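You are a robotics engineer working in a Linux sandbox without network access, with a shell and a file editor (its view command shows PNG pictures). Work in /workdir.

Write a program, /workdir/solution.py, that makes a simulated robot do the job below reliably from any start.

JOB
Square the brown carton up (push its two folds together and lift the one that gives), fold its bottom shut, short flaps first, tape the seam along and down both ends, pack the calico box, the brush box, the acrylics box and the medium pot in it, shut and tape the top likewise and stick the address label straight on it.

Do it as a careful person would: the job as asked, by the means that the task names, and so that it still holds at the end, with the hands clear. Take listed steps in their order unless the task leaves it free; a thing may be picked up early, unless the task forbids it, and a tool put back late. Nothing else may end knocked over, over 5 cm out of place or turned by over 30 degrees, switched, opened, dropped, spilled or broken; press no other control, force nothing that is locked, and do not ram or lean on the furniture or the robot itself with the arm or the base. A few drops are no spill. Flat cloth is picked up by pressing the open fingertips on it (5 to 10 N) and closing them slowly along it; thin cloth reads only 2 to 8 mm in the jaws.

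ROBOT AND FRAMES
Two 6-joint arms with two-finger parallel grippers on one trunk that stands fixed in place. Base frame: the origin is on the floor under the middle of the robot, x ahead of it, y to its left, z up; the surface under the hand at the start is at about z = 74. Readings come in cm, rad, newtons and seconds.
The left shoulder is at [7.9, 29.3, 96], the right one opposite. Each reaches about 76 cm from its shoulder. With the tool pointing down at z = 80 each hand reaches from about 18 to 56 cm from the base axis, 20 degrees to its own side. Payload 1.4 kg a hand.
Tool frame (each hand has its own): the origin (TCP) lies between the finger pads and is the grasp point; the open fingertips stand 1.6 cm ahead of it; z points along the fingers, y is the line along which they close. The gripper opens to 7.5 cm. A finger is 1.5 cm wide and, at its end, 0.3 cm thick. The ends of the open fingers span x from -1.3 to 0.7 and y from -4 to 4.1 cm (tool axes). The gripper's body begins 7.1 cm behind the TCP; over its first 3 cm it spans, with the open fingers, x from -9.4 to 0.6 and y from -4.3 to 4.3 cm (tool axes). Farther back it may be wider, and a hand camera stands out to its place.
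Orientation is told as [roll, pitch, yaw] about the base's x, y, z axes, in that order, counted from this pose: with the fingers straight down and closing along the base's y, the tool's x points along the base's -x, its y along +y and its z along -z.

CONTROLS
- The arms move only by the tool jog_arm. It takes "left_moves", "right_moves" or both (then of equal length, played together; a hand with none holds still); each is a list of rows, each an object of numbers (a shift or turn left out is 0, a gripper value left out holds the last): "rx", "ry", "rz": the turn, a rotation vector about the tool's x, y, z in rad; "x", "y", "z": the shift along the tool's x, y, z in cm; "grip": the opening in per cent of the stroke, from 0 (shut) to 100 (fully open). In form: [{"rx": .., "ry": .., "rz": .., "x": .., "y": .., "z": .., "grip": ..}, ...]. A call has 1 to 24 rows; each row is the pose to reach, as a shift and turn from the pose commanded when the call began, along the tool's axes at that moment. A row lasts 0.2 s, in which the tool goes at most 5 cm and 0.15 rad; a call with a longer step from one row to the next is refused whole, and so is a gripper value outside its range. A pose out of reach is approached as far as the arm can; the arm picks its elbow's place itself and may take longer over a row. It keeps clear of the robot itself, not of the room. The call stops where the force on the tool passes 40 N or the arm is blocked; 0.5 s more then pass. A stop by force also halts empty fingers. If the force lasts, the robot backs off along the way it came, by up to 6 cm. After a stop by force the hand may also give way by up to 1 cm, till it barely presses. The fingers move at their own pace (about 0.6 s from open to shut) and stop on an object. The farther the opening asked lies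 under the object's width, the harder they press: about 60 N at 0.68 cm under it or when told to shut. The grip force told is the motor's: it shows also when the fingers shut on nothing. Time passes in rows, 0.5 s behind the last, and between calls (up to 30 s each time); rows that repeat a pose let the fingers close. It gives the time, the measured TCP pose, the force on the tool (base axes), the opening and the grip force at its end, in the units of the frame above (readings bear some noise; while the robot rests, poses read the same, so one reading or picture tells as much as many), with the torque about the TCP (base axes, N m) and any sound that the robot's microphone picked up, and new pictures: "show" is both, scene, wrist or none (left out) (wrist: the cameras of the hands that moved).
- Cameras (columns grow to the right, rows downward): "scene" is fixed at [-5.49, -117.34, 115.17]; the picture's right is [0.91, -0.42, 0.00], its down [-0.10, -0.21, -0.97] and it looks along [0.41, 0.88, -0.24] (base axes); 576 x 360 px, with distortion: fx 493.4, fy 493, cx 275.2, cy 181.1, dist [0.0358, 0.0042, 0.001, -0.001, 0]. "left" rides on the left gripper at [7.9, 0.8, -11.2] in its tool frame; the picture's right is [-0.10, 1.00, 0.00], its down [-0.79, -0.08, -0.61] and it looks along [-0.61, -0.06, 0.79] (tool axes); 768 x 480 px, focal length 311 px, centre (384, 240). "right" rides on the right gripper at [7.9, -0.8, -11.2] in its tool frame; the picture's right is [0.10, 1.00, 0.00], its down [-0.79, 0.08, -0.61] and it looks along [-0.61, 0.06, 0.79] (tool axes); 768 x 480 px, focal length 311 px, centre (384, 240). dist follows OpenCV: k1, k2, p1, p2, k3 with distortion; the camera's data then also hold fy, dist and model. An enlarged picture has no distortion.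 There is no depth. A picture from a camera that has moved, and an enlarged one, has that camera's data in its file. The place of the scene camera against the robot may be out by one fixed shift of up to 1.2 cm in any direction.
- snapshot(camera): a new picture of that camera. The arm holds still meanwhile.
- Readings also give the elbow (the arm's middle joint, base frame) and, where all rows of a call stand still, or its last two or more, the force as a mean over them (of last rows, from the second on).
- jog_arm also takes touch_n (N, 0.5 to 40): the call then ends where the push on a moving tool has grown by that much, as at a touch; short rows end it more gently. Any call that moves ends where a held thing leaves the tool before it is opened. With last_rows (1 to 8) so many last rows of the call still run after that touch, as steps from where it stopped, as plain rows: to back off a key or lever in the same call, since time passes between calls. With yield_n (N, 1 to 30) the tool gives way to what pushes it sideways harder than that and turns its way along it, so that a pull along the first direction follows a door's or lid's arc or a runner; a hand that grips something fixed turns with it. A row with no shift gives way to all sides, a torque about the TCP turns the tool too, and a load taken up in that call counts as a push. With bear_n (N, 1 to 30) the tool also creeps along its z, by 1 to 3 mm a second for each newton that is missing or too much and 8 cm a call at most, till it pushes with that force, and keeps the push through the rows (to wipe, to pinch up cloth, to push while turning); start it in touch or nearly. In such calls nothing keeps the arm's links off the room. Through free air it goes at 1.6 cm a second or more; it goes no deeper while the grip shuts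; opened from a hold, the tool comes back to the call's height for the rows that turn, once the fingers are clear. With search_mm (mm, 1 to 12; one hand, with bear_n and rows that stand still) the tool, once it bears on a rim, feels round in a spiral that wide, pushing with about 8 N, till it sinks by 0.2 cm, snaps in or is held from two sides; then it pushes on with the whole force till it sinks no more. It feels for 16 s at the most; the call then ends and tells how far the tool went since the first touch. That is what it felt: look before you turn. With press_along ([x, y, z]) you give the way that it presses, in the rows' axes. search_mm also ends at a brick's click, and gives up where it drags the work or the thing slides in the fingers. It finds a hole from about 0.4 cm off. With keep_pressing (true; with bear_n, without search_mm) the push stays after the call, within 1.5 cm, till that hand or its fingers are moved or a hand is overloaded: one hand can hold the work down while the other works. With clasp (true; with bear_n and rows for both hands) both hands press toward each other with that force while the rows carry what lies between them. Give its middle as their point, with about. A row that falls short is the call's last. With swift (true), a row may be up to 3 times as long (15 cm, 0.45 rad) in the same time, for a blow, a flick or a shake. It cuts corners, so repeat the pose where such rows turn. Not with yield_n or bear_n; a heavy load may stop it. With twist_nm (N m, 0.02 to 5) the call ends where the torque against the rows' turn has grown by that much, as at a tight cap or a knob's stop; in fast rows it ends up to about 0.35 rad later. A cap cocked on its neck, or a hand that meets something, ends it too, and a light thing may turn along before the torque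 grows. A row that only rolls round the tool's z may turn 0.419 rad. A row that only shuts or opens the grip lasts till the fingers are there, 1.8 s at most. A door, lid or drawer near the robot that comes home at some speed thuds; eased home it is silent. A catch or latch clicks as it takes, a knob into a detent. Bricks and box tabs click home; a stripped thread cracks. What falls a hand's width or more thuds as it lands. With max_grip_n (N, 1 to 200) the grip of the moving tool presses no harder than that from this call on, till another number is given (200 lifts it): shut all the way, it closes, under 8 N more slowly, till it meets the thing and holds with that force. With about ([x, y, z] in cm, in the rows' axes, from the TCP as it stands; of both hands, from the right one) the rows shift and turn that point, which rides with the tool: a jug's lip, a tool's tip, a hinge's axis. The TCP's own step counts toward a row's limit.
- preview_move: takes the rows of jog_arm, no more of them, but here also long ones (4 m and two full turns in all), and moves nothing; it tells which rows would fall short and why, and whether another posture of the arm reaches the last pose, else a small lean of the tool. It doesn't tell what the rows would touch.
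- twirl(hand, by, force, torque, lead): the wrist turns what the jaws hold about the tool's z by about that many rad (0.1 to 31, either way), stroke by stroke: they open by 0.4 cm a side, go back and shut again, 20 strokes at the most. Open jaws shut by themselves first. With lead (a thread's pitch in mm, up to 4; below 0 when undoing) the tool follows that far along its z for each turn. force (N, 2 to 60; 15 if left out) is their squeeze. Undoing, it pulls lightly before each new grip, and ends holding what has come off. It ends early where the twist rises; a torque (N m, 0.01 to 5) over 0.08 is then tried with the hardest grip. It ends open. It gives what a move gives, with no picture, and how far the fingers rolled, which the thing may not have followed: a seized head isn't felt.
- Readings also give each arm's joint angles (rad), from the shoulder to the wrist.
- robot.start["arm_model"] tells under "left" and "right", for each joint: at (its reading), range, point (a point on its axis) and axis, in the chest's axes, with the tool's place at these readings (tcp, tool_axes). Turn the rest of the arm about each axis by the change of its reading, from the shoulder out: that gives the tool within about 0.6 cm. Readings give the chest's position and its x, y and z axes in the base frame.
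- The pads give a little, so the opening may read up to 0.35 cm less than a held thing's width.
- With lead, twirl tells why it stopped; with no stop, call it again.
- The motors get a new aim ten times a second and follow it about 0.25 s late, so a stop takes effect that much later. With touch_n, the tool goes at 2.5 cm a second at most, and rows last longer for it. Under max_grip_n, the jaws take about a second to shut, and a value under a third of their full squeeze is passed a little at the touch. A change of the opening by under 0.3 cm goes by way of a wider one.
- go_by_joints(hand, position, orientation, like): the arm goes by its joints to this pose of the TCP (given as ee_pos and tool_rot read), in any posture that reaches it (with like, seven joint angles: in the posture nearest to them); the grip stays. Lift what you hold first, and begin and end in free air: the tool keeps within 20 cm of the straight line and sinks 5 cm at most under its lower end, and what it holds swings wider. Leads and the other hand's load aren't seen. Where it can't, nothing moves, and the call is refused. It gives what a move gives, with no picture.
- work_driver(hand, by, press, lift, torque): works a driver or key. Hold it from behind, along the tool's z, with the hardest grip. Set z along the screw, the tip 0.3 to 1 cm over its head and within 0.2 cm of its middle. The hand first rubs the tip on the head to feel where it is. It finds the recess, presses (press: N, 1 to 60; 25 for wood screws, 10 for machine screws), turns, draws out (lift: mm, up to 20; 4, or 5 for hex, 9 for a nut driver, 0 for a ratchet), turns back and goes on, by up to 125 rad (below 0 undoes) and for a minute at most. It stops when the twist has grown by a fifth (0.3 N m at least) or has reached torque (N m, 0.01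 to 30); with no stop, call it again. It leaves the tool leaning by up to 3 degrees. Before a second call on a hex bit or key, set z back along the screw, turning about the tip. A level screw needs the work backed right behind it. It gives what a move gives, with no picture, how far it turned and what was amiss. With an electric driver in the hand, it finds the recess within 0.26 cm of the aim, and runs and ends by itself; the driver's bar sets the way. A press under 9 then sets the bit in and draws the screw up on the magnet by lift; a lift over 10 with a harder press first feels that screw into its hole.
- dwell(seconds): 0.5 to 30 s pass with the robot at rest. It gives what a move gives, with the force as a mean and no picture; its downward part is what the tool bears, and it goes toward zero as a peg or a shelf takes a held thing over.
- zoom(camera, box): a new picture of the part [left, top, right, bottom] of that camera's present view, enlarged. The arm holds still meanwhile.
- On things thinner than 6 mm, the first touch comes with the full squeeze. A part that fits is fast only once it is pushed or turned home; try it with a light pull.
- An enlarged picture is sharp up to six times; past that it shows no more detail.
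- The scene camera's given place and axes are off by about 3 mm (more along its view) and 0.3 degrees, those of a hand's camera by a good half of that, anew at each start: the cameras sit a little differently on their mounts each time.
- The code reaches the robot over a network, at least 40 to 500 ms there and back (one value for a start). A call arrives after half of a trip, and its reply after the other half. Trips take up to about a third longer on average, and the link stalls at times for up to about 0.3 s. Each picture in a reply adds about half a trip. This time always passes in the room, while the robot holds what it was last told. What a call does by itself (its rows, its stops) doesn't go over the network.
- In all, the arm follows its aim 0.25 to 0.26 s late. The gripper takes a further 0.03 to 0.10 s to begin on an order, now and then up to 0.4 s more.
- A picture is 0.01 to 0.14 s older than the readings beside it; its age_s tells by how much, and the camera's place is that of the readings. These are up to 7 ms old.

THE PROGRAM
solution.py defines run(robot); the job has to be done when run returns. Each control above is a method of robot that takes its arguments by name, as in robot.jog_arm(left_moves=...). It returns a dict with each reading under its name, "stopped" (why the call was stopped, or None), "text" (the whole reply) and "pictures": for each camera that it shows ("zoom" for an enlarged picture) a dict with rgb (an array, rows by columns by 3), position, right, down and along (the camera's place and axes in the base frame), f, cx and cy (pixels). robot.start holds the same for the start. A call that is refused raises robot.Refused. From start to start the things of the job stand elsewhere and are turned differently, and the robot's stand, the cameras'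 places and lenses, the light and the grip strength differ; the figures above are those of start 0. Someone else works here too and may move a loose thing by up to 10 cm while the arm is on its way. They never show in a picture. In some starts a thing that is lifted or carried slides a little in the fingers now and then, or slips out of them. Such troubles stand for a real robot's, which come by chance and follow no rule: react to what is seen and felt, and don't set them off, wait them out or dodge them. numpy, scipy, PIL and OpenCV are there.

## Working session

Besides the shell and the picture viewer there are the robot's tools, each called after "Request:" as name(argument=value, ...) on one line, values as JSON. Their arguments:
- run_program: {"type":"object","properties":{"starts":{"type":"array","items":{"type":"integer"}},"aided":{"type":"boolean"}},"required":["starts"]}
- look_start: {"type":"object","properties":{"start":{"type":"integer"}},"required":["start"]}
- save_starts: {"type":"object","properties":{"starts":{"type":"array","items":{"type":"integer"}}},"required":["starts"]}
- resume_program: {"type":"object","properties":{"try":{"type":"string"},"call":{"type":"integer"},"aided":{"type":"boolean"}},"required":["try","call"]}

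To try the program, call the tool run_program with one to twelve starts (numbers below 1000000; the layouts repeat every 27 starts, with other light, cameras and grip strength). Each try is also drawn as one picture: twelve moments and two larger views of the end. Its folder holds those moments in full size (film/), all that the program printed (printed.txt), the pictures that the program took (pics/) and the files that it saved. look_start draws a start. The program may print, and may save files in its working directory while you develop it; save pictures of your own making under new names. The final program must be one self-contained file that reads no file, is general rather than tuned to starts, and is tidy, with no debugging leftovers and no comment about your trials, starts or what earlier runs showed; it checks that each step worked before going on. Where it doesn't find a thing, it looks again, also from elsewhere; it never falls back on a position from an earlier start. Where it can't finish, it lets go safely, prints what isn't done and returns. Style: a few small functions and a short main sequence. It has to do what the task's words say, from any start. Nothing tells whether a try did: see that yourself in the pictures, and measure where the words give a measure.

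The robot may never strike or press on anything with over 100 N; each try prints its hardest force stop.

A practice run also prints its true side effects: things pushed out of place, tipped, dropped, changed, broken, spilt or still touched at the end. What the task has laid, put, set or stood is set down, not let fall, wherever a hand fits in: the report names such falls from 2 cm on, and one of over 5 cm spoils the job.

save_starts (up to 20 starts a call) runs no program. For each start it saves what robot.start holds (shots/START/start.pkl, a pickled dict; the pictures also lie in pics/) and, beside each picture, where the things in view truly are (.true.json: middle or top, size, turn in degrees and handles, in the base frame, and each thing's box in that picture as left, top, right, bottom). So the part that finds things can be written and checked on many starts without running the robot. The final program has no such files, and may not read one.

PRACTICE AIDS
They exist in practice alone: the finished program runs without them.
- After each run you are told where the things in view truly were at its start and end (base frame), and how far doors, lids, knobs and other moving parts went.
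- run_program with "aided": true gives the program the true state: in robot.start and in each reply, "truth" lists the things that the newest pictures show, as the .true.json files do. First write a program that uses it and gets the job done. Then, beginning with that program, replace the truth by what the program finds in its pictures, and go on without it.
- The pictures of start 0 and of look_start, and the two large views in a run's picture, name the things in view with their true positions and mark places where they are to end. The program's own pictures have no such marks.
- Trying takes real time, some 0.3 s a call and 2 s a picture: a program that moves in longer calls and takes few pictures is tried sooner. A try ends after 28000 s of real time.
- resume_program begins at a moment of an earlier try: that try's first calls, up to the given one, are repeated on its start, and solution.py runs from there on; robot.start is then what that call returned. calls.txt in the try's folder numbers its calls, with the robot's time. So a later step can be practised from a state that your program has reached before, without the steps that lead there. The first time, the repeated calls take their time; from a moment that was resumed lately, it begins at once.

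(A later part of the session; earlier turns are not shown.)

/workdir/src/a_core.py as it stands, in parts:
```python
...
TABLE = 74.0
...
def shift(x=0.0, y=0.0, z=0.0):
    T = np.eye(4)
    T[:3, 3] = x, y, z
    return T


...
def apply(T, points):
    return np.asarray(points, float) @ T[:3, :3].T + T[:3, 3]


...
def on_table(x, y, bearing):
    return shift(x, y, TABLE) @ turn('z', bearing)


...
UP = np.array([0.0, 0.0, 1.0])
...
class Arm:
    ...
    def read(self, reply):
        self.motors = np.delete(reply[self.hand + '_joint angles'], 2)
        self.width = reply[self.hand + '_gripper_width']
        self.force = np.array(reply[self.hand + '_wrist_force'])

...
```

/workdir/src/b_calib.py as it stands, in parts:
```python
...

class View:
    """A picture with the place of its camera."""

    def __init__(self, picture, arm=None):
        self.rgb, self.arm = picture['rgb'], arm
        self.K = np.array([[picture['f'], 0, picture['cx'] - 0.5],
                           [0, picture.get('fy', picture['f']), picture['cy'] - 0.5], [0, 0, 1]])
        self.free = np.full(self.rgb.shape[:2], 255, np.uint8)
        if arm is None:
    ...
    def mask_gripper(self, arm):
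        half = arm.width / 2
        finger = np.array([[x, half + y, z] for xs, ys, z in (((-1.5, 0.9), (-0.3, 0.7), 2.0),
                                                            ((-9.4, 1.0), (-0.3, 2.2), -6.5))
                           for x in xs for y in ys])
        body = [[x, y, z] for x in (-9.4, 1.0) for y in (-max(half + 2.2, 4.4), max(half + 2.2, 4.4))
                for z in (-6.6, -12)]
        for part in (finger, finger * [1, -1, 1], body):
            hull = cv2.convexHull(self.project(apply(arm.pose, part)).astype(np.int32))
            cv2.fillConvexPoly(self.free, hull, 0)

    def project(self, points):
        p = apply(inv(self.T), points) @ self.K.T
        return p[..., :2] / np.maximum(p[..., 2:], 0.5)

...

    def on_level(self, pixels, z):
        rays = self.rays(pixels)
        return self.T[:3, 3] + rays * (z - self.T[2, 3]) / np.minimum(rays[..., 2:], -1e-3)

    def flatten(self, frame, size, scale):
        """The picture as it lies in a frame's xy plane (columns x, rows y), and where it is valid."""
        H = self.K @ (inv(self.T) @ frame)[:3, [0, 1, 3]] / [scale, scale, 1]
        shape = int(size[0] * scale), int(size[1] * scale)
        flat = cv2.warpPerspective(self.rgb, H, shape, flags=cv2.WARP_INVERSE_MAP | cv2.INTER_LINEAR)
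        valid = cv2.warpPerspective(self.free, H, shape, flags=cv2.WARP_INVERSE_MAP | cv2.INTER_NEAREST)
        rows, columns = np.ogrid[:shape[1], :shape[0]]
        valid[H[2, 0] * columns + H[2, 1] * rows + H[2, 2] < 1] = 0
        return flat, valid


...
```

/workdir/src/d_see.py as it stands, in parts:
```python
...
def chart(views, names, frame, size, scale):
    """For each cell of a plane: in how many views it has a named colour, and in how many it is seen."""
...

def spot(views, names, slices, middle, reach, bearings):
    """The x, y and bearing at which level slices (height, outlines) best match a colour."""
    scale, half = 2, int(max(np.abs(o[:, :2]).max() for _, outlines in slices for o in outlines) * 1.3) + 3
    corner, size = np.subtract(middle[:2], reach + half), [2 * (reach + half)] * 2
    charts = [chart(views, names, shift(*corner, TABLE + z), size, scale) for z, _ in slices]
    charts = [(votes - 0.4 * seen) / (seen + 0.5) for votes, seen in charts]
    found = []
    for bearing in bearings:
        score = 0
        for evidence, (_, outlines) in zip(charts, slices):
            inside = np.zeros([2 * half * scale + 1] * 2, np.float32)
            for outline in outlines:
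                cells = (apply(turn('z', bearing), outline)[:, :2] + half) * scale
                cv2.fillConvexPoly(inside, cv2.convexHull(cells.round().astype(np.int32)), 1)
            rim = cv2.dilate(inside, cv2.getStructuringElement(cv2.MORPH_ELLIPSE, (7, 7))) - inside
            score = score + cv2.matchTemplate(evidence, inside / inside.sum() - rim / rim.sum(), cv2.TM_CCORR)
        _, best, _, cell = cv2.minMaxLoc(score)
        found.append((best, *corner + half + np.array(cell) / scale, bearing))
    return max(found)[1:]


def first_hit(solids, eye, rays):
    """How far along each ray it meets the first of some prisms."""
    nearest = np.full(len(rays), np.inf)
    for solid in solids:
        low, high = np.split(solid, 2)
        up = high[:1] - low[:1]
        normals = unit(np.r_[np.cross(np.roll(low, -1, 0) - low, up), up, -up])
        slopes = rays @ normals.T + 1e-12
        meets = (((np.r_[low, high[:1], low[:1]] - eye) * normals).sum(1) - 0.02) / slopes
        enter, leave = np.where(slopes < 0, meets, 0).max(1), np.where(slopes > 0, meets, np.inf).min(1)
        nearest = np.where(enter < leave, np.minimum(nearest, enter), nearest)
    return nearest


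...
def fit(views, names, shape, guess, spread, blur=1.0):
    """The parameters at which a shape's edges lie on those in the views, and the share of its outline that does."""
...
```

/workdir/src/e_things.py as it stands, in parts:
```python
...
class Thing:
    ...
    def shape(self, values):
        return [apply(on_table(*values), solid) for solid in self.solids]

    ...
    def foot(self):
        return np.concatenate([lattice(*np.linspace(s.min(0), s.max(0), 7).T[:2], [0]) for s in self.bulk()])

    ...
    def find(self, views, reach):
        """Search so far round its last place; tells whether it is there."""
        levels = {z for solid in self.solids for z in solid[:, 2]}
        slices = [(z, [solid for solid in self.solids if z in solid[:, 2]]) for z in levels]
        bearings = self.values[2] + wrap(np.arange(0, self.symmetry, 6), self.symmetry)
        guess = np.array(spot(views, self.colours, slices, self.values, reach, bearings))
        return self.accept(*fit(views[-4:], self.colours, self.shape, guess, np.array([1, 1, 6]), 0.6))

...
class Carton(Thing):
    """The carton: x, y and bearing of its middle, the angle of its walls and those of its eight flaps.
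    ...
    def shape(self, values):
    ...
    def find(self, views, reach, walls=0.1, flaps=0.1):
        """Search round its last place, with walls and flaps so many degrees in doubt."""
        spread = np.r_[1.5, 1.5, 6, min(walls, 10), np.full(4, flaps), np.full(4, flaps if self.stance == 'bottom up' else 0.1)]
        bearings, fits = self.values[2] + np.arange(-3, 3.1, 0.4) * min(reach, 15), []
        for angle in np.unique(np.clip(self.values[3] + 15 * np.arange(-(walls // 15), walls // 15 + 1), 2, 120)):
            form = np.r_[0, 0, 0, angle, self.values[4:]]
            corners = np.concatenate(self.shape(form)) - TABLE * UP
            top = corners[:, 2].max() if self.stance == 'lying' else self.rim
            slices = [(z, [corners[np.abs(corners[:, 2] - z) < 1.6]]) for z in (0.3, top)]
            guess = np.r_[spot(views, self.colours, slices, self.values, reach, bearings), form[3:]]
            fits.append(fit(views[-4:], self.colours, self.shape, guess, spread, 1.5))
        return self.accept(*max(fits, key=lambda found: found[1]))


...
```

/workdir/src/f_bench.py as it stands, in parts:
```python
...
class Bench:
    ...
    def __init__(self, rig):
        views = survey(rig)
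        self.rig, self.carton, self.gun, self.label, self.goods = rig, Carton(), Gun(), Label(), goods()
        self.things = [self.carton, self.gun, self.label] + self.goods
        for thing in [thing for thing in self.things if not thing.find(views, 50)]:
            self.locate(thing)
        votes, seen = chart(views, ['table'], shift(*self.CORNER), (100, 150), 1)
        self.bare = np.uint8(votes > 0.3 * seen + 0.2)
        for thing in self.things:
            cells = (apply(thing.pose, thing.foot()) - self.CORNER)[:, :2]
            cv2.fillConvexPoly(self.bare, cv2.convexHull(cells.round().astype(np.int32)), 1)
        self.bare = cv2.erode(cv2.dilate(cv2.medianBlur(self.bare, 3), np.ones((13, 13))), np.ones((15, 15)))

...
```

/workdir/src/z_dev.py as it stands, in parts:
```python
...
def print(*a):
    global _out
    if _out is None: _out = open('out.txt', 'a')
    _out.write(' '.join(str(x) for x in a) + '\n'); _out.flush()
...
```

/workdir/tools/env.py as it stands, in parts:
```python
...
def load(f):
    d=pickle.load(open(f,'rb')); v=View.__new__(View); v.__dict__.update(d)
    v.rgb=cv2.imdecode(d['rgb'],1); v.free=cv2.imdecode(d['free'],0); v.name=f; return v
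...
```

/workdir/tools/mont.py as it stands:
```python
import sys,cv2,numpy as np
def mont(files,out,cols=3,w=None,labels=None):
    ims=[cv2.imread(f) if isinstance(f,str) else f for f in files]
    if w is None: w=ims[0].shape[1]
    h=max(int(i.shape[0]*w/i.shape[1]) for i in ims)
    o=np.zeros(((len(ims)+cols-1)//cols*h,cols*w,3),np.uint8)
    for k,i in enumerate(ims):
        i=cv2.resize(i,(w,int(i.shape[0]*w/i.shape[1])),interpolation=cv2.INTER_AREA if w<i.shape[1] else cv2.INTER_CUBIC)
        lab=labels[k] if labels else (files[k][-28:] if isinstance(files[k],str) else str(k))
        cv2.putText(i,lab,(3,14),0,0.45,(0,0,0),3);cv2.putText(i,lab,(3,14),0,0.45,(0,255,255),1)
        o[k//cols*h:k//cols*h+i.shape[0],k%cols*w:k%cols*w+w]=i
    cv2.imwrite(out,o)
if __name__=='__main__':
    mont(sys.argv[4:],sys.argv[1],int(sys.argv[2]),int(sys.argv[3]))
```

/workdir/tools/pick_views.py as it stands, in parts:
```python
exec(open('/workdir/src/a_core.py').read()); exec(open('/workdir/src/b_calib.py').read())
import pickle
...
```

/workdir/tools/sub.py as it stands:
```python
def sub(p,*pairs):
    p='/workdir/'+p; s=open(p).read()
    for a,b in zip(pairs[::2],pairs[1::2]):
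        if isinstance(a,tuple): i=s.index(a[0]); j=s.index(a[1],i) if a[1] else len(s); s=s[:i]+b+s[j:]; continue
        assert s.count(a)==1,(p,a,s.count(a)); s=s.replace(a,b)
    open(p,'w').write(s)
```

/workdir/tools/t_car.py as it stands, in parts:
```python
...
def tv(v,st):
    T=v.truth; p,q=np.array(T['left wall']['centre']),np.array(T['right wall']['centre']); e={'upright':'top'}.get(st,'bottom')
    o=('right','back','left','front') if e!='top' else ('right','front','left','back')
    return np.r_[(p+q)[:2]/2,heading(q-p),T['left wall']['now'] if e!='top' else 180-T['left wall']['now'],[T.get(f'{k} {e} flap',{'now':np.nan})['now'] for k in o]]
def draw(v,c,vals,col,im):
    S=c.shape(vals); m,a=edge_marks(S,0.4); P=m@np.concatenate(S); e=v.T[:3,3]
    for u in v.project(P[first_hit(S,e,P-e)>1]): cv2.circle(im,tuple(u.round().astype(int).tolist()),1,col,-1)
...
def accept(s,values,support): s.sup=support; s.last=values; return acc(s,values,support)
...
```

```bash
cd /workdir && cat src/i_pack.py src/z_dev.py mk show; cat tools/t_car.py tools/env.py tools/sub.py
```

```text
# ---------------------------------------------------------------- packing and labelling

def packing_grasp(bench, thing, T):
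    """The upright grasp with which the right hand can take a thing at a pose, or None."""
    return next((grasp for cost, _, grasp in bench.holds(thing, T, [bench.rig.right], True) if cost < 1.2), None)


def lower_in(bench, thing, y, z):
    """Set the held thing down in the carton, so far from its middle and so high; tells whether it lies there."""
    rig, carton, arm = bench.rig, bench.carton, bench.rig.right

    def inside(y, z):
        return carton.pose @ shift(0, y, z) @ thing.grasp(side=2.6 * y)
    rig.swing(PARK['left'], inside(0, 19.5), over=20, hold=3)
    carton.find([rig.look('right')], 10, walls=1, flaps=4); print('inhand',thing.name[:3],inhand(thing))
    if not has(arm, thing):
        return False
    rig.move(right=[inside(0, 18), inside(0, 7.5), inside(y, 7), inside(y, z - 0.2)], speed=9); say('in','r')
    if not has(arm, thing) or arm.pose[2, 3] > inside(y, carton.rim - thing.size[2] - 0.5)[2, 3]:
        return False
    let_go(rig, arm, thing.size[1] + 1)
    rig.move(right=[inside(y, z + thing.size[2]), inside(0, 9), inside(0, 18)])
    return True


def pack(bench, thing, y, z):
    """Put a thing in the carton with the right hand, after bringing it within that hand's reach."""
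    relay = np.r_[apply(bench.carton.pose, [-22, 3, 0])[:2], 20]
    for _ in range(6):
        grasp = packing_grasp(bench, thing, thing.pose)
        if grasp is None:
            carry(bench, thing, lambda: (
                place for place in bench.places(thing, relay, range(-180, 180, 20), bench.others(thing), 3)
                if packing_grasp(bench, thing, shift(0.7, 0.7) @ on_table(*place)) is not None))
        elif take(bench, thing, bench.rig.right, grasp) and lower_in(bench, thing, y, z):
            return bench.things.remove(thing)
        else:
            let_go(bench.rig, bench.rig.right, thing.size[1] + 1)
            bench.locate(thing)
    raise Unfinished(f'the {thing.name} could not be packed')


def pack_goods(bench):
    calico, brush, acrylics, pot = bench.goods
    for lower, upper, y in ((calico, brush, -3.7), (acrylics, pot, 3.2)):
        pack(bench, lower, y, 0.75)
        pack(bench, upper, y, 0.75 + lower.size[2])


def label_grasp(bench):
    """The hand's pose on the label's free end, as straight and as level as reach and room allow."""
    B = bench.label.pose @ shift(-3.1, 0, 7.45)
    for dip, bearing in sorted(lattice(range(15, 36, 4), range(-60, 1, 10)), key=lambda way: way[0] - way[1] / 2):
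        grasp = hand_at(FREE, toward(bearing, dip), toward(bearing + 90, 0))
        path = [B @ shift(*step) @ grasp for step in (-5 * toward(bearing, 0), FREE, (-8, 0, 1))]
        if all(bench.rig.left.ik(T)[1] > 0.02 and bench.clearance(apply(T, hull(3)), bench.label) > 1.2 for T in path):
            return grasp, bearing
    raise Unfinished('the label is out of reach')


def peel_label(bench):
    """Pinch the label's free end and draw it off its feeder; gives the hand's pose on it."""
    rig = bench.rig
    B = bench.locate(bench.label) @ shift(-3.1, 0, 7.45)
    grasp, bearing = label_grasp(bench)
    bench.visit(rig.left, B @ shift(*-5 * toward(bearing, 0)) @ grasp, 3)
    rig.settle('left')
    rig.move(B @ grasp, speed=4, hold=2)
    rig.grip(10, left=0); say(f'pinch {bearing}','l'); shot('pinch',cams='l')
    rig.move([B @ shift(x, 0, z) @ grasp for x, z in ((-3, 0.3), (-8, 1), (-9, 8))], speed=4); shot('peeled',cams='l')
    return grasp


def stick_label(bench):
    """Lay the label on the left long flap, far end first, and dab it down."""
    rig, grasp = bench.rig, peel_label(bench)
    K = bench.carton.mouth @ shift(0, 4.3, 0.35)

    def held(x, z):
        return K @ shift(x, 0, z) @ turn('y', 18) @ grasp

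    def dab(x, z, press=0):
        return K @ hand_at([x, 0, z], toward(120, 50), -UP), -press * UP
    rig.swing(held(-0.8, 5.5), dab(8, 4)[0], over=K[2, 3] - TABLE + 8, grips=dict(right=0))
    rig.settle(*HANDS)
    rig.move([held(-1, 4.5), held(-1.9, 3), held(-2.3, 2), held(-2.4, 1)], speed=3); shot('low',K[:3,3],14)
    rig.move(right=[dab(3, 2), dab(3, 0.3), dab(3, 0.3, 6)], speed=6)
    rig.move(held(-2.4, 1.6), grips=dict(left=1.6), hold=2)
    rig.move([held(-2.4, 1.6) @ shift(z=-back) for back in (2.5, 7)], speed=4)
    for x in (0, -3, 3):
        rig.move(right=[(rig.right.fk(rig.right.goal), FREE), shift(z=1.5) @ rig.right.fk(rig.right.goal),
                        dab(x, 1.8), dab(x, 0.3), dab(x, 0.3, 7)], speed=8, hold=2)
    rig.move(right=[dab(3, 0.3), dab(3, 4)])
    bench.locate(bench.carton)


# ================================================================ DEV HARNESS
import pickle, os, traceback, time
np.set_printoptions(precision=1, suppress=True, linewidth=220)
_out = None
def print(*a):
    global _out
    if _out is None: _out = open('out.txt', 'a')
    _out.write(' '.join(str(x) for x in a) + '\n'); _out.flush()
class Rec:
    def __init__(s, robot, n=0):
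        s.__dict__.update(r=robot, n=n, start=robot.start, Refused=robot.Refused, truth={}, t=robot.start.get('time', 0), log=[], fresh=set())
        s.note(robot.start)
    def note(s, r):
        s.fresh = set()
        for t in r.get('truth', []):
            k = t['name'].replace('brown carton ', ''); s.truth[k] = t; s.fresh.add(k)
        s.t = r.get('time', s.t)
    def __getattr__(s, k):
        if k.startswith('__'): raise AttributeError(k)
        def call(**kw):
            s.n += 1
            r = getattr(s.r, k)(**kw); s.note(r)
            s.log.append((s.n, k, {a: b for a, b in r.items() if a not in ('pictures', 'text')}))
            extra = [l for l in r.get('text', '').split('\n') if not l.startswith(('time', 'left_', 'right_', 'chest', 'left joints', 'right joints', 'stops so')) and 'it has an f' not in l and l]
            if extra and k != 'snapshot': print(f'   [{s.n}] !!', ' / '.join(extra)[:300])
            return r
        return call
G = {}
def _v(a, k=1): return ','.join(f'{x:.{k}f}' for x in a).replace('-0.0', '0').replace('0.', '.') if np.abs(a).max() < 10 else ','.join(f'{x:.{k}f}' for x in a)
def state():
    R = G['rec']; T = R.truth; b = G['S'].get('bench'); o = ''
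    f = lambda k: f"{T[k]['now']:.0f}" if k in R.fresh else '?'
    if not T or not b: return o
    tv = true_values(b.carton)
    if tv is not None: o += f"C{_v(apply(inv(b.carton.pose), [*tv[:2], 0])[:2])} y{wrap(tv[2] - b.carton.values[2]):.0f} "
    if 'brown carton' in R.fresh: o += f"t{T['brown carton']['tilt']} "
    o += 'W' + f('left wall' if 'left wall' in R.fresh else 'right wall')
    e = {'bottom up': 'bottom', 'upright': 'top'}.get(b.carton.stance)
    if e: o += ' F ' + ' '.join(f(f'{k} {e} flap') for k in (('right', 'back', 'left', 'front') if e != 'top' else ('right', 'front', 'left', 'back')))
    return o
def say(tag, *hands):
    R = G['rec']; rig = G['rig']; o = f'[{R.n}] {tag}'
    for h in hands:
        a = rig.arms[{'l': 'left', 'r': 'right'}.get(h, h)]; g = a.fk(a.goal)
        b = G['S'].get('bench'); C = b.carton.pose[:3, :3] if b else np.eye(3)
        o += f" {h[0]} d{_v((apply(a.pose, a.tip) - apply(g, a.tip)) @ C)} F{_v(a.felt() @ C, 0)}"
    print(o, '|', state())
def shot(tag, at=None, r=22, cams=()):
    R = G['rec']
    if at is not None:
        v = G['scene']; u = v.project(at); s = r * v.K[0, 0] / np.linalg.norm(np.array(at) - v.T[:3, 3]); s = min(s, 287)
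        x, y = np.clip(u[0], s, 576 - s), np.clip(u[1], s / 1.6, 360 - s / 1.6)
        p = R.zoom(camera='scene', box=[float(b) for b in (x - s, y - s / 1.6, x + s, y + s / 1.6)])['pictures']['zoom']
        keep(tag + '_s', View(p))
    for c in cams: keep(tag + '_' + c[0], G['rig'].look({'l': 'left', 'r': 'right', 's': 'scene'}.get(c, c)))
def keep(tag, view):
    R = G['rec']; os.makedirs('v', exist_ok=True)
    cv2.imwrite(f'v/{R.n:03d}_{tag}.jpg', view.rgb[:, :, ::-1], [1, 95])
    d = dict(view.__dict__); d['arm'] = None; d['hand'] = view.arm.hand if view.arm else None; d['truth'] = {k: R.truth[k] for k in R.fresh}
    d['poses'] = {h: a.pose for h, a in G['rig'].arms.items()}; d['joints'] = {h: a.joints for h, a in G['rig'].arms.items()}; d['widths'] = {h: a.width for h, a in G['rig'].arms.items()}
    d['rgb'] = cv2.imencode('.png', view.rgb)[1]; d['free'] = cv2.imencode('.png', view.free)[1]
    d = {k: v for k, v in d.items() if not k.startswith('_')}
    pickle.dump(d, open(f'v/{R.n:03d}_{tag}.pkl', 'wb'))
class _P(pickle.Pickler):
    def persistent_id(s, o):
        if o is G['rig']: return 'rig'
        if isinstance(o, type) and globals().get(o.__name__) is o and o.__module__ == Thing.__module__: return o.__name__
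class _U(pickle.Unpickler):
    def persistent_load(s, k): return G.get('rig') if k == 'rig' else globals()[k]
def checkpoint(name):
    import io
    R = G['rec']; rig = G['rig']; b = io.BytesIO(); _P(b).dump(G['S'])
    pickle.dump(dict(n=R.n, arms={h: a.__dict__ for h, a in rig.arms.items()}, S=b.getvalue(), truth=R.truth, start=G['start'], name=name), open(f'ck_{name}.pkl', 'wb'))
    print(f'== checkpoint {name} at call {R.n}, {R.t:.0f} s, real {time.time()-G["t0"]:.0f}')
def true_values(th):
    R = G['rec']; T = R.truth; k = {'tape gun': 'red tape gun', 'carton': 'brown carton'}.get(th.name, th.name)
    if th.name != 'carton':
        if k not in R.fresh: return None
        return np.r_[T[k]['centre'][:2], th.values[2] + wrap(T[k]['yaw'] + 90 * ('label' in k) - th.values[2], th.symmetry)]
    for a, b in (('left wall', 'right wall'),):
        if a in R.fresh and b in R.fresh:
            p, q = np.array(T[a]['centre']), np.array(T[b]['centre'])
            return np.r_[(p + q)[:2] / 2, heading(q - p), T[a]['now']]
def _hook(cls):
    f = cls.find
    def find(th, views, reach, **k):
        if G.get('dry') and len(views) < 8: return True
        t = time.process_time(); ok = f(th, views, reach, **k); tv = true_values(th)
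        if len(views) < 8: views[-1].info = th.name, th.values.copy(), getattr(th, 'stance', ''), ok; keep('f' + th.name[:3], views[-1])
        if len(views) < 8 or not ok: print(f"[{G['rec'].n}] find {th.name[:6]} {'' if ok else 'FAILED'} s{G['support']:.2f} {_v(th.values[:4])} {_v(th.values[4:8], 0) if k.get('flaps') else ''}", '' if tv is None else f'err {_v(th.values[:len(tv)] - tv)}', state().split('W')[-1] if k.get('flaps') else '')
        return ok
    cls.find = find
_hook(Thing); _hook(Carton)
def _accept(th, values, support, f=Thing.accept): G['support'] = support; return f(th, values, support)
Thing.accept = _accept
def _survey(rig, f=survey):
    V = f(rig)
    for i, v in enumerate(V): keep(f'sv{i:02d}', v)
    return V
survey = _survey
def _has(arm, th, f=has): return True if G.get('dry') else f(arm, th)
has = _has
def run(robot):
    import io, glob
    G['t0'] = time.time(); cv2.setNumThreads(1); ck = None
    if RESUME:
        cks = [pickle.load(open(f, 'rb')) for f in glob.glob(RESUME)]
        ck = min(cks, key=lambda c: sum(np.abs(c['arms'][h]['motors'] - np.delete(robot.start[h + '_joint angles'], 2)).sum() for h in HANDS) + abs(c['start']['pictures']['scene']['f'] - robot.start.get('pictures', {}).get('scene', c['start']['pictures']['scene'])['f']))
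    G['rec'] = R = Rec(robot, ck['n'] if ck else 0)
    G['start'] = R.start = ck['start'] if ck else robot.start
    G['rig'] = rig = Rig(R); G['scene'] = View(R.start['pictures']['scene']); G['S'] = {}
    if ck:
        for h, d in ck['arms'].items(): rig.arms[h].__dict__.update(d)
        R.truth = {**ck['truth'], **R.truth}; G['S'] = _U(io.BytesIO(ck['S'])).load(); G['from'] = ck['name']
    try:
        experiment(rig, G['S'])
    except Exception as e:
        print('EXC', repr(e), ' > '.join(f'{f.name}:{f.lineno}' for f in traceback.extract_tb(e.__traceback__)[1:]))
    print(f'end {R.n} calls {R.t:.0f} s real {time.time()-G["t0"]:.0f} cpu {time.process_time():.0f}')
    pickle.dump(R.log, open('log.pkl', 'wb'))
#!/bin/bash
# usage: ./mk exp/file.py [checkpoint.pkl]
cd /workdir
{ echo "import os; os.environ['OPENBLAS_NUM_THREADS']='1'"; cat $(ls src/[a-y]_*.py) src/z_dev.py exp/common.py $1; if [ -n "$2" ]; then echo "RESUME='/workdir/$2'"; else echo "RESUME=None"; fi; } > solution.py
python3 -m py_compile solution.py; date +%T
[ -n "$2" ] && [ -z "$3" ] && python3 tools/dry.py
true
#!/bin/bash
# usage: ./show [cols] [width] [glob]  : montage of the last run's views + its log
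cd /workdir; n=$(ls -d runs/* | tail -1 | cut -d_ -f1); date +%T
for d in ${n}_*; do echo "## $d"; cat $d/out.txt; done
python3 -c "import cv2,numpy;cv2.imwrite('tmp/a.png',numpy.zeros((20,20),'uint8'))"; f=$(ls ${n}_*/v/${3:-*}.jpg 2>/dev/null); [ -n "$f" ] && python3 tools/mont.py tmp/a.png ${1:-3} ${2:-512} $f
# offline carton fits on saved views: python3 tools/t_car.py glob...
exec(open('/workdir/tools/env.py').read())
import time
def tv(v,st):
    T=v.truth; p,q=np.array(T['left wall']['centre']),np.array(T['right wall']['centre']); e={'upright':'top'}.get(st,'bottom')
    o=('right','back','left','front') if e!='top' else ('right','front','left','back')
    return np.r_[(p+q)[:2]/2,heading(q-p),T['left wall']['now'] if e!='top' else 180-T['left wall']['now'],[T.get(f'{k} {e} flap',{'now':np.nan})['now'] for k in o]]
def draw(v,c,vals,col,im):
    S=c.shape(vals); m,a=edge_marks(S,0.4); P=m@np.concatenate(S); e=v.T[:3,3]
    for u in v.project(P[first_hit(S,e,P-e)>1]): cv2.circle(im,tuple(u.round().astype(int).tolist()),1,col,-1)
acc=Thing.accept
def accept(s,values,support): s.sup=support; s.last=values; return acc(s,values,support)
Thing.accept=accept
import glob,os,pickle,sys,json
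os.environ['OPENBLAS_NUM_THREADS']='1'
for f in sorted(glob.glob('/workdir/src/[a-y]_*.py')): exec(compile(open(f).read(),f,'exec'))
np.set_printoptions(precision=2,suppress=True,linewidth=220)
sys.path.insert(0,'/workdir/tools')
from mont import mont
def load(f):
    d=pickle.load(open(f,'rb')); v=View.__new__(View); v.__dict__.update(d)
    v.rgb=cv2.imdecode(d['rgb'],1); v.free=cv2.imdecode(d['free'],0); v.name=f; return v
def start(s): return pickle.load(open(f'/workdir/shots/{s}/start.pkl','rb'))
def truth0(s):
    T={}
    for c in ['scene','left','right']:
        for t in json.load(open(f'/workdir/shots/{s}/pics/000_{c}.true.json'))['things']: T[t['name'].replace('brown carton ','')]=t
    return T
def draw_box(im,v,T,size,col=(0,255,0),k=1):
    P=np.array([[a,b,c] for a in(-1,1) for b in(-1,1) for c in(-1,1)])*np.array(size)/2; uv=((v.project(apply(T,P))+.5)*k-.5)
    for i in range(8):
        for b in(1,2,4):
            if not i&b: cv2.line(im,tuple((uv[i]*16).astype(int).tolist()),tuple((uv[i|b]*16).astype(int).tolist()),col,1,cv2.LINE_AA,4)
def draw_line(im,v,P,col=(0,255,0),closed=False,k=1):
    cv2.polylines(im,[(((v.project(P)+.5)*k-.5)*16).astype(np.int32)],closed,col,1,cv2.LINE_AA,4)

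def survey_views(d):
    V=[load(f) for f in sorted(glob.glob(d+'/v/*_sv*.pkl'))]
    for v in V: v.grey=np.median(V[HANDS.index(v.hand)].rgb[380:450,250:500],axis=(0,1))
    return V,pickle.load(open(d+'/ck_cal.pkl','rb'))['truth']
def sub(p,*pairs):
    p='/workdir/'+p; s=open(p).read()
    for a,b in zip(pairs[::2],pairs[1::2]):
        if isinstance(a,tuple): i=s.index(a[0]); j=s.index(a[1],i) if a[1] else len(s); s=s[:i]+b+s[j:]; continue
        assert s.count(a)==1,(p,a,s.count(a)); s=s.replace(a,b)
    open(p,'w').write(s)
```

```bash
cd /workdir && ls runs | tail -12; ls runs/06[3-8]*/v/*fcar.pkl; python3 tools/mont.py tmp/a.png 3 512 $(ls runs/06[6-8]*/v/*fcar.jpg); cat tools/dry.py
```

```text
059_start4
059_start6
060_start0
060_start21
061_start0
062_start0
063_start0
064_start0
065_start0
066_start0
067_start0
068_start0
runs/063_start0/v/073_fcar.pkl
runs/063_start0/v/096_fcar.pkl
runs/063_start0/v/098_fcar.pkl
runs/063_start0/v/100_fcar.pkl
runs/064_start0/v/097_fcar.pkl
runs/064_start0/v/099_fcar.pkl
runs/064_start0/v/101_fcar.pkl
runs/065_start0/v/097_fcar.pkl
runs/065_start0/v/099_fcar.pkl
runs/065_start0/v/101_fcar.pkl
runs/066_start0/v/105_fcar.pkl
runs/066_start0/v/113_fcar.pkl
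runs/066_start0/v/128_fcar.pkl
runs/067_start0/v/099_fcar.pkl
runs/067_start0/v/107_fcar.pkl
runs/067_start0/v/120_fcar.pkl
runs/067_start0/v/161_fcar.pkl
runs/068_start0/v/102_fcar.pkl
runs/068_start0/v/104_fcar.pkl
runs/068_start0/v/106_fcar.pkl
runs/068_start0/v/117_fcar.pkl
runs/068_start0/v/157_fcar.pkl
# dry run of solution.py with an ideal robot from saved survey views: python3 tools/dry.py [run dirs]
import sys,pickle,os,glob,re
os.environ['OPENBLAS_NUM_THREADS']='1'
import numpy as np,cv2
dirs=[os.path.abspath(d if '/' in d else sorted(glob.glob(f'/workdir/runs/*_start{d}/v/*_sv15.pkl'))[-1].split('/v/')[0]) for d in sys.argv[1:] or ['0']]
os.makedirs('/workdir/tmp/dry',exist_ok=True);os.chdir('/workdir/tmp/dry')
for d in dirs:
    open('out.txt','w').close()
    g={'__name__':'sol'};exec(compile(open('/workdir/solution.py').read().replace('np.arange(-9.5, -15, -0.8)','np.arange(-9.9, -12.4, -0.8)'),'/workdir/solution.py','exec'),g)
    c=dict(g)
    for f in('body','clash'): exec(open(f'/workdir/tools/{f}.py').read(),c)
    G=g['G']; G['dry']=True; resumed=g['RESUME'] and len(sys.argv)==1
    ck=pickle.load(open(sorted(glob.glob(g['RESUME']))[0] if resumed else d+'/ck_cal.pkl','rb'))
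    if not resumed: g['RESUME']=None
    def survey(rig):
        V=[]
        for f in sorted(glob.glob(d+'/v/*_sv*.pkl')):
            e=pickle.load(open(f,'rb')); v=g['View'].__new__(g['View']); v.__dict__.update(e); v.rgb=cv2.imdecode(e['rgb'],1); v.free=cv2.imdecode(e['free'],0); v.grey=rig.arms[v.hand].grey; V.append(v)
        for h,a in rig.arms.items(): a.__dict__.update(ck['arms'][h])
        return V
    g['survey']=survey; g['checkpoint']=lambda n:g['print']('--',n); g['keep']=g['shot']=lambda *a,**k:None
    _b={}
    def env():
        b=G['S'].get('bench'); B={}
        for th in b.things if b else []:
            if th.name=='carton':
                for i,s in enumerate(th.shape(th.values)): B[f'carton{i}']=(c['Cvx'](s),np.eye(4))
            else:
                for i,s in enumerate(th.bulk()):
                    k=th.name[:5]+str(i)
                    if k not in _b: _b[k]=c['Cvx'](s if k=='addre0' else np.r_[s,s*[1,1,0]])
                    B[k]=(_b[k],th.pose)
        return B
    class Fake:
        class Refused(Exception): pass
        def __init__(s):
            s.start=dict(ck['start']);s.start.pop('truth',None);s.a={h:g['Arm'](h,s.start) for h in g['HANDS']};s.q={h:ck['arms'][h]['sent'] for h in s.a};s.w={h:ck['arms'][h]['width'] for h in s.a};s.t=0
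        def jog_arm(s,**k):
            r=dict(s.start,text='',stopped=None); Q={}; arms=G['rig'].arms
            for h,a in s.a.items():
                T=a.fk(s.q[h]);worst=9;A=arms[h];Q[h]=[]; w0=s.w[h]
                for m in k.get(h+'_moves',[]):
                    s.q[h],room=a.ik(T@g['pose']([m['x'],m['y'],m['z']],g['matrix']([m['rx'],m['ry'],m['rz']])));s.w[h]=m.get('grip',s.w[h]/.075)*.075
                lag=A.lead*g['FRICTION']/(g['FRICTION']+g['PLAY'])+A.strain(A.goal)
                r[h+'_joint angles']=list(np.insert(s.q[h]-lag-A.bias,2,0));r[h+'_gripper_width']=s.w[h]
            s.t+=.2*max(len(k.get(h+'_moves',[])) for h in s.a)+.8; r['time']=s.t
            return r
        def snapshot(s,camera): return dict(pictures=ck['start']['pictures'])
        def zoom(s,camera,box): return dict(pictures={'zoom':ck['start']['pictures']['scene']})
        def dwell(s,seconds): s.t+=seconds; return s.jog_arm()
    rj=g['Rig'].run_joints
    def run_joints(rig,paths,grips=None,**k):
        import inspect
        E=env(); W={}; moving=inspect.stack()[1][3]=="move"; n=max(map(len,paths.values())); o=[]
        for h,p in paths.items():
            q=np.array([s[0] for s in p])-rig.arms[h].offset; x=np.maximum(g['LIMITS'][:,0]-q,q-g['LIMITS'][:,1]).max(0)
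            if x.max()>0.005: o.append(f'limit {h} J{x.argmax()+1} {x.max():.2f}')
        for i in sorted(set(list(range(1,n,2))+[n-1])):
            B={}
            for h,a in rig.arms.items():
                w=np.atleast_1d((grips or {}).get(h,a.width)); w=np.interp(i/max(n-1,1),np.linspace(0,1,len(w)),w)
                B[h]=c['arm_bodies'](a,paths[h][i][0] if h in paths else a.goal,max(w,2*(a.weight>0)),G.get('held') if h=='right' and a.weight else None)
            D={'LR':(c['nearest'](B['left'],B['right']),2.5)}
            for h in paths:
                D[h[0]+'E']=c['nearest'](B[h],{k:v for k,v in E.items() if not(k.startswith('tape') and rig.arms[h].weight) and not(k.startswith('carton') and moving)},('tipA','tipB')),(3 if G.get('held') is not None and h=='right' else 0.6)
                D[h[0]+'T']=c['lowest'](B[h],('tipA','tipB','groll','groller','gplate','ghandle')),0.8; D[h[0]+'K']=c['nearest'](B[h],c['TRUNK'],('upper',)),2.5
            for key,(dd,lim) in D.items():
                if dd[0]<lim and (key not in W or dd<W[key][0]): W[key]=dd,i
        o+=[f'{key} {dd[0]:.1f} {dd[1]}-{dd[2]} @{i+1}/{n}' for key,(dd,i) in W.items()]
        if o: g['print']('  ','>'.join(f'{f[3]}' for f in inspect.stack()[1:5][::-1] if f[3] not in('run','experiment','<lambda>','steps','move')),G['rec'].n,'; '.join(o))
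        return rj(rig,paths,grips,**k)
    g['Rig'].run_joints=run_joints
    mv=g['Rig'].move
    def move(rig,left=None,right=None,**k):
        import inspect
        for h,w in zip(g['HANDS'],(left,right)):
            if w is None: continue
            a=rig.arms[h]; e=np.max([g['gap'](T@g['shift'](*a.tip),a.fk(a.posture(T))@g['shift'](*a.tip)) for T,_ in a.stages(w)[1:]],axis=0)
            if e[0]>.1 or e[1]>1: f=inspect.stack()[1]; g['print'](f'   lean {f[3]}:{f[2]} {h} {e[0]:.1f}cm {e[1]:.0f}deg')
        return mv(rig,left,right,**k)
    g['Rig'].move=move
    g['run'](Fake())
    print('## dry',d[-10:] if not resumed else 'resume')
    for l in open('out.txt').read().split('\n'):
        if l and not l.startswith(('[','inhand')): print(l[:220])
```

View /workdir/tmp/a.png

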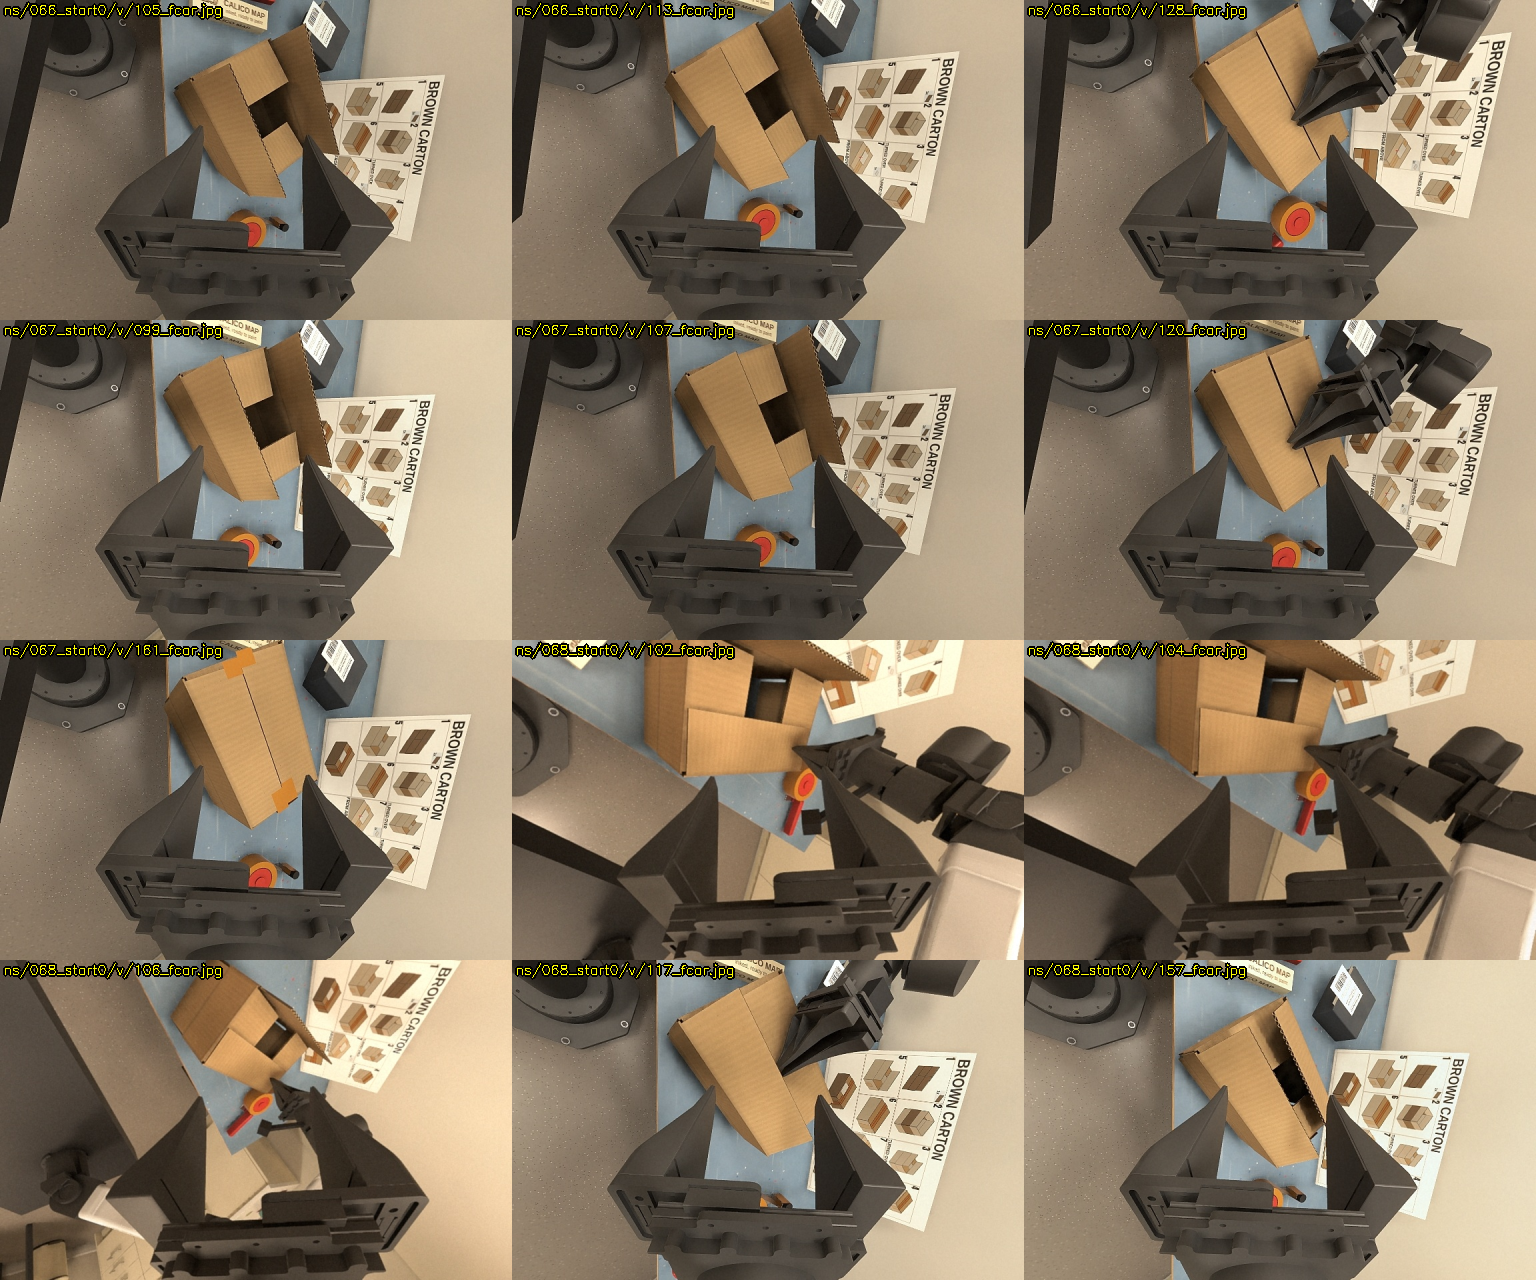

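```bash
cd /workdir && cat > tmp/e.py <<'EOF'
exec(open('tools/sub.py').read())
sub('src/d_see.py',('def spot(','def first_hit'),'''def spot(views, names, slices, middle, reach, bearings):
    """The x, y and bearing at which slices (level, parts that the last view casts on it) best match a colour."""
    scale, last = 2, views[-1]
    shadows = [[[last.cast(apply(on_table(*middle[:2], bearing), part), TABLE + z) - middle[:2] for part in parts]
                for z, parts in slices] for bearing in bearings]
    half = int(max(np.abs(part).max() for shadow in shadows for parts in shadow for part in parts)) + 3
    corner, size = np.subtract(middle[:2], reach + half), [2 * (reach + half)] * 2
    charts = [chart(views, names, shift(*corner, TABLE + z), size, scale) for z, _ in slices]
    charts = [(votes - 0.4 * seen) / (seen + 0.5) for votes, seen in charts]
    found = []
    for bearing, shadow in zip(bearings, shadows):
        score = 0
        for evidence, parts in zip(charts, shadow):
            inside = np.zeros([2 * half * scale + 1] * 2, np.float32)
            for part in parts:
                paint(inside, (part + half) * scale, 1)
            rim = cv2.dilate(inside, cv2.getStructuringElement(cv2.MORPH_ELLIPSE, (7, 7))) - inside
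            score = score + cv2.matchTemplate(evidence, inside / inside.sum() - rim / rim.sum(), cv2.TM_CCORR)
        _, best, _, cell = cv2.minMaxLoc(score)
        found.append((best, *corner + half + np.array(cell) / scale, bearing))
    return max(found)[1:]


''')
sub('src/b_calib.py',('    def on_level(','    def flatten'),'''    def cast(self, points, z):
        """The x and y at which the lines of sight through points meet a level."""
        rays = points - self.T[:3, 3]
        return self.T[:2, 3] + rays[:, :2] * (z - self.T[2, 3]) / np.minimum(rays[:, 2:], -5)

''','''            hull = cv2.convexHull(self.project(apply(arm.pose, part)).astype(np.int32))
            cv2.fillConvexPoly(self.free, hull, 0)
''','''            paint(self.free, self.project(apply(arm.pose, part)), 0)
''','class View:','''def paint(image, points, value):
    cv2.fillConvexPoly(image, cv2.convexHull(points.round().astype(np.int32)), value)


class View:''')
sub('src/f_bench.py','''            cells = (apply(thing.pose, thing.foot()) - self.CORNER)[:, :2]
            cv2.fillConvexPoly(self.bare, cv2.convexHull(cells.round().astype(np.int32)), 1)
''','''            paint(self.bare, (apply(thing.pose, thing.foot()) - self.CORNER)[:, :2], 1)
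''')
sub('src/e_things.py','[solid for solid in self.solids if z in solid[:, 2]]','[solid[solid[:, 2] == z] for solid in self.solids if z in solid[:, 2]]',
('            corners = np.concatenate(self.shape(form))','        return self.accept(*max'),'''            parts = np.array(self.shape(form)) - TABLE * UP
            slices, seen = [(parts[..., 2].mean(), parts)], views if angle < 12 else views[-1:]
            guess = np.r_[spot(seen, self.colours, slices, self.values, reach, bearings), form[3:]]
            fits.append(fit(views[-4:], self.colours, self.shape, guess, spread, 1.2))
''')
EOF
python3 tmp/e.py; grep -n on_level -r src tools exp | head; cat > tools/t_car2.py <<'EOF'
exec(open('/workdir/tools/t_car.py').read())
rng=np.random.default_rng(0); ims=[]
sp=spot
def spot(*a):
    global SP; SP=np.array(sp(*a)); return SP
for f in sum([sorted(glob.glob(g)) for g in sys.argv[2:]],[]):
    v=load(f); st=v.info[2]
    try: t=tv(v,st)
    except KeyError: print(f,'no truth'); continue
    t=np.where(np.isnan(t),v.info[1][:8],t); im=v.rgb[:,:,::-1].copy()
    for k in range(int(sys.argv[1])):
        c=Carton(); c.stance=st; c.values=v.info[1].copy(); c.values[:8]=t+rng.uniform(-1,1,8)*[6,6,15,2,5,5,5,5]; t0=time.time()
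        ok=c.find([v],10,walls=2 if st!='lying' else 30,flaps=8 if st!='lying' else .1)
        print(f[5:8],f[-12:-9],f'{c.sup:.2f} {time.time()-t0:.1f}s',(SP-t[:3]).round(1),(c.last[:8]-t).round(1),t[4:].round(0) if k==0 else '')
    draw(v,c,c.last,(0,255,0),im); cv2.imwrite(f'tmp/c{len(ims):02d}.jpg',im[:330,150:650]); ims.append(f'tmp/c{len(ims):02d}.jpg')
os.system('python3 tools/mont.py tmp/a.png 4 400 '+' '.join(ims))
EOF
python3 tools/t_car2.py 2 'runs/063*/v/073_fcar.pkl' 'runs/06[5-8]*/v/*fcar.pkl'
```

```text
063 073 0.88 0.4s [-0.9  1.2  4.2] [-0.4  0.1  0.2  0.4  1.3  0.6  1.7 -0.3] [ 0.  0.  0. -0.]
063 073 0.82 0.4s [-0.5 -1.8  3.5] [ -0.4   0.1   0.1   0.4   1.2   0.6   1.9 -13.6] 
065 097 0.08 0.4s [ -5.6   7.  -36. ] [ -5.5   6.3 -39.5  -0.8  -1.1  -5.6   6.5   1.5] [14.  1. 49. -1.]
065 097 0.24 0.4s [-3.1  0.1 -7.1] [ -3.6  -0.3 -11.    3.7   1.8  -9.8  -0.2   8.8] 
065 099 0.16 0.4s [ 1.1 10.2 -1.2] [ 0.5 10.2  0.7 -2.5 -4.7 11.2  5.2 11.3] [14.  1. 49. -1.]
065 099 0.22 0.4s [-0.6  7.4  0.8] [ 0.1  6.8  1.9 -1.8  8.3  7.3  0.1  4.5] 
065 101 0.44 0.4s [ -6.    0.5 -13.4] [-6.6 -0.3 -6.3 -1.6 15.  -3.8 -4.2 -3.5] [14.  0. 49. -1.]
065 101 0.38 0.4s [ -9.1   2.1 -10.1] [-6.9 -0.1 -5.7 -2.2 13.8 -6.5 -4.1  0.8] 
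066 105 0.92 0.4s [-0.4 -0.4  1. ] [-0.3  0.3  0.3 -0.   3.6  1.3  3.4 -0.6] [107.  -4.  78.  26.]
066 105 0.93 0.4s [-0.2 -1.  -2. ] [-0.3  0.3  0.3 -0.1  4.6  1.5  4.  -0.7] 
066 113 0.83 0.3s [-1.4 -0.  -1.1] [-0.3  0.1  0.4 -0.2  2.3  1.8  4.8 -1.7] [89. -4. 85. 49.]
066 113 0.93 0.3s [ 0.9  0.2 -1.2] [-0.3  0.1  0.4 -0.2  1.6  1.8  5.3 -1.5] 
066 128 0.77 0.4s [ 0.3 -0.8  1.7] [-0.1  0.1  0.4 -0.5  2.1  2.7  7.7  2.4] [90. 89. 90. 90.]
066 128 0.78 0.4s [-0.3  0.5  0.3] [ -0.1   0.1   0.3  -0.4 -10.    2.2   5.7   1.8] 
067 099 0.92 0.4s [-1.4  1.2  1.7] [-0.2  0.1  0.5 -0.3  2.   1.6  4.9 -0.4] [80. -0. 98. 30.]
067 099 0.92 0.4s [ 0.1  0.2 -0. ] [-0.2  0.1  0.5 -0.3  1.6  1.6  4.9 -0.5] 
067 107 0.57 0.4s [2.  2.  0.6] [ 1.5  1.8  0.4  0.2 -0.1 17.8  2.3 -9.1] [85. -2. 89. 48.]
067 107 0.93 0.4s [-1.2  0.   3.8] [-0.2  0.2  0.4 -0.2  1.6  1.   3.7 -2.3] 
067 120 0.77 0.4s [-0.6 -1.1  0.3] [-0.3  0.   0.6 -0.2 -6.6  2.6  1.1  0.1] [90. 88. 90. 90.]
067 120 0.77 0.3s [-0.1 -0.7 -0.8] [-0.2 -0.   0.7 -0.8  6.  -5.9  8.2  0.2] 
067 161 0.91 0.3s [0.1 0.2 1.7] [-0.1  0.2  0.2 -0.3  3.6 -1.9  0.2  0.4] [90. 90. 90. 90.]
067 161 0.86 0.3s [-0.9  0.1  1.3] [-0.1  0.2  0.2 -0.4  2.   1.1  6.3 -0.4] 
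068 102 0.46 0.4s [-2.  -2.5 -5.2] [-0.7 -1.7 -4.9  6.9  4.1  5.9  2.3  5.1] [90. -0. 90. 90.]
068 102 0.85 0.3s [0.1 1.  2.9] [ 0.2 -0.5  1.   0.1 -0.8 -1.7  1.  -0.9] 
068 104 0.31 0.3s [ 0.8  0.1 20.5] [ 0.8 -0.1 15.9 -2.3 -7.8 12.9  1.2  3.4] [90. -0. 90. 90.]
068 104 0.84 0.4s [ 0.8 -0.2 -0.8] [ 0.2 -0.3 -0.  -0.2 -1.6 -1.3  0.3 -2.1] 
068 106 0.86 0.4s [ 0.5 -0.6  0.3] [ 0.6 -0.3  0.1  0.2 -1.3 -0.1  0.1 -0.5] [90. -0. 90. 90.]
068 106 0.87 0.3s [-0.  -1.8 -5.6] [ 0.6 -0.3  0.1  0.2 -1.1 -0.1  0.1 -0.4] 
068 117 0.81 0.4s [-2.1  0.1 -2.1] [-0.2  0.   0.9 -0.7  1.7 -0.1  5.5  1.5] [90. 90. 90. 53.]
068 117 0.81 0.4s [-0.4 -1.   1.8] [-0.3  0.   0.9 -0.6 -1.7  5.   2.   2.3] 
068 157 0.83 0.3s [ 0.7 -0.9 -1. ] [ 0.3  0.3 -0.4 -0.3  1.8  0.5  4.2 -0.4] [88. 52. 87. 44.]
068 157 0.84 0.3s [ 1.3 -0.5 -1.5] [ 0.3  0.3 -0.4 -0.4  1.7  0.5  4.1 -1.2] 
```

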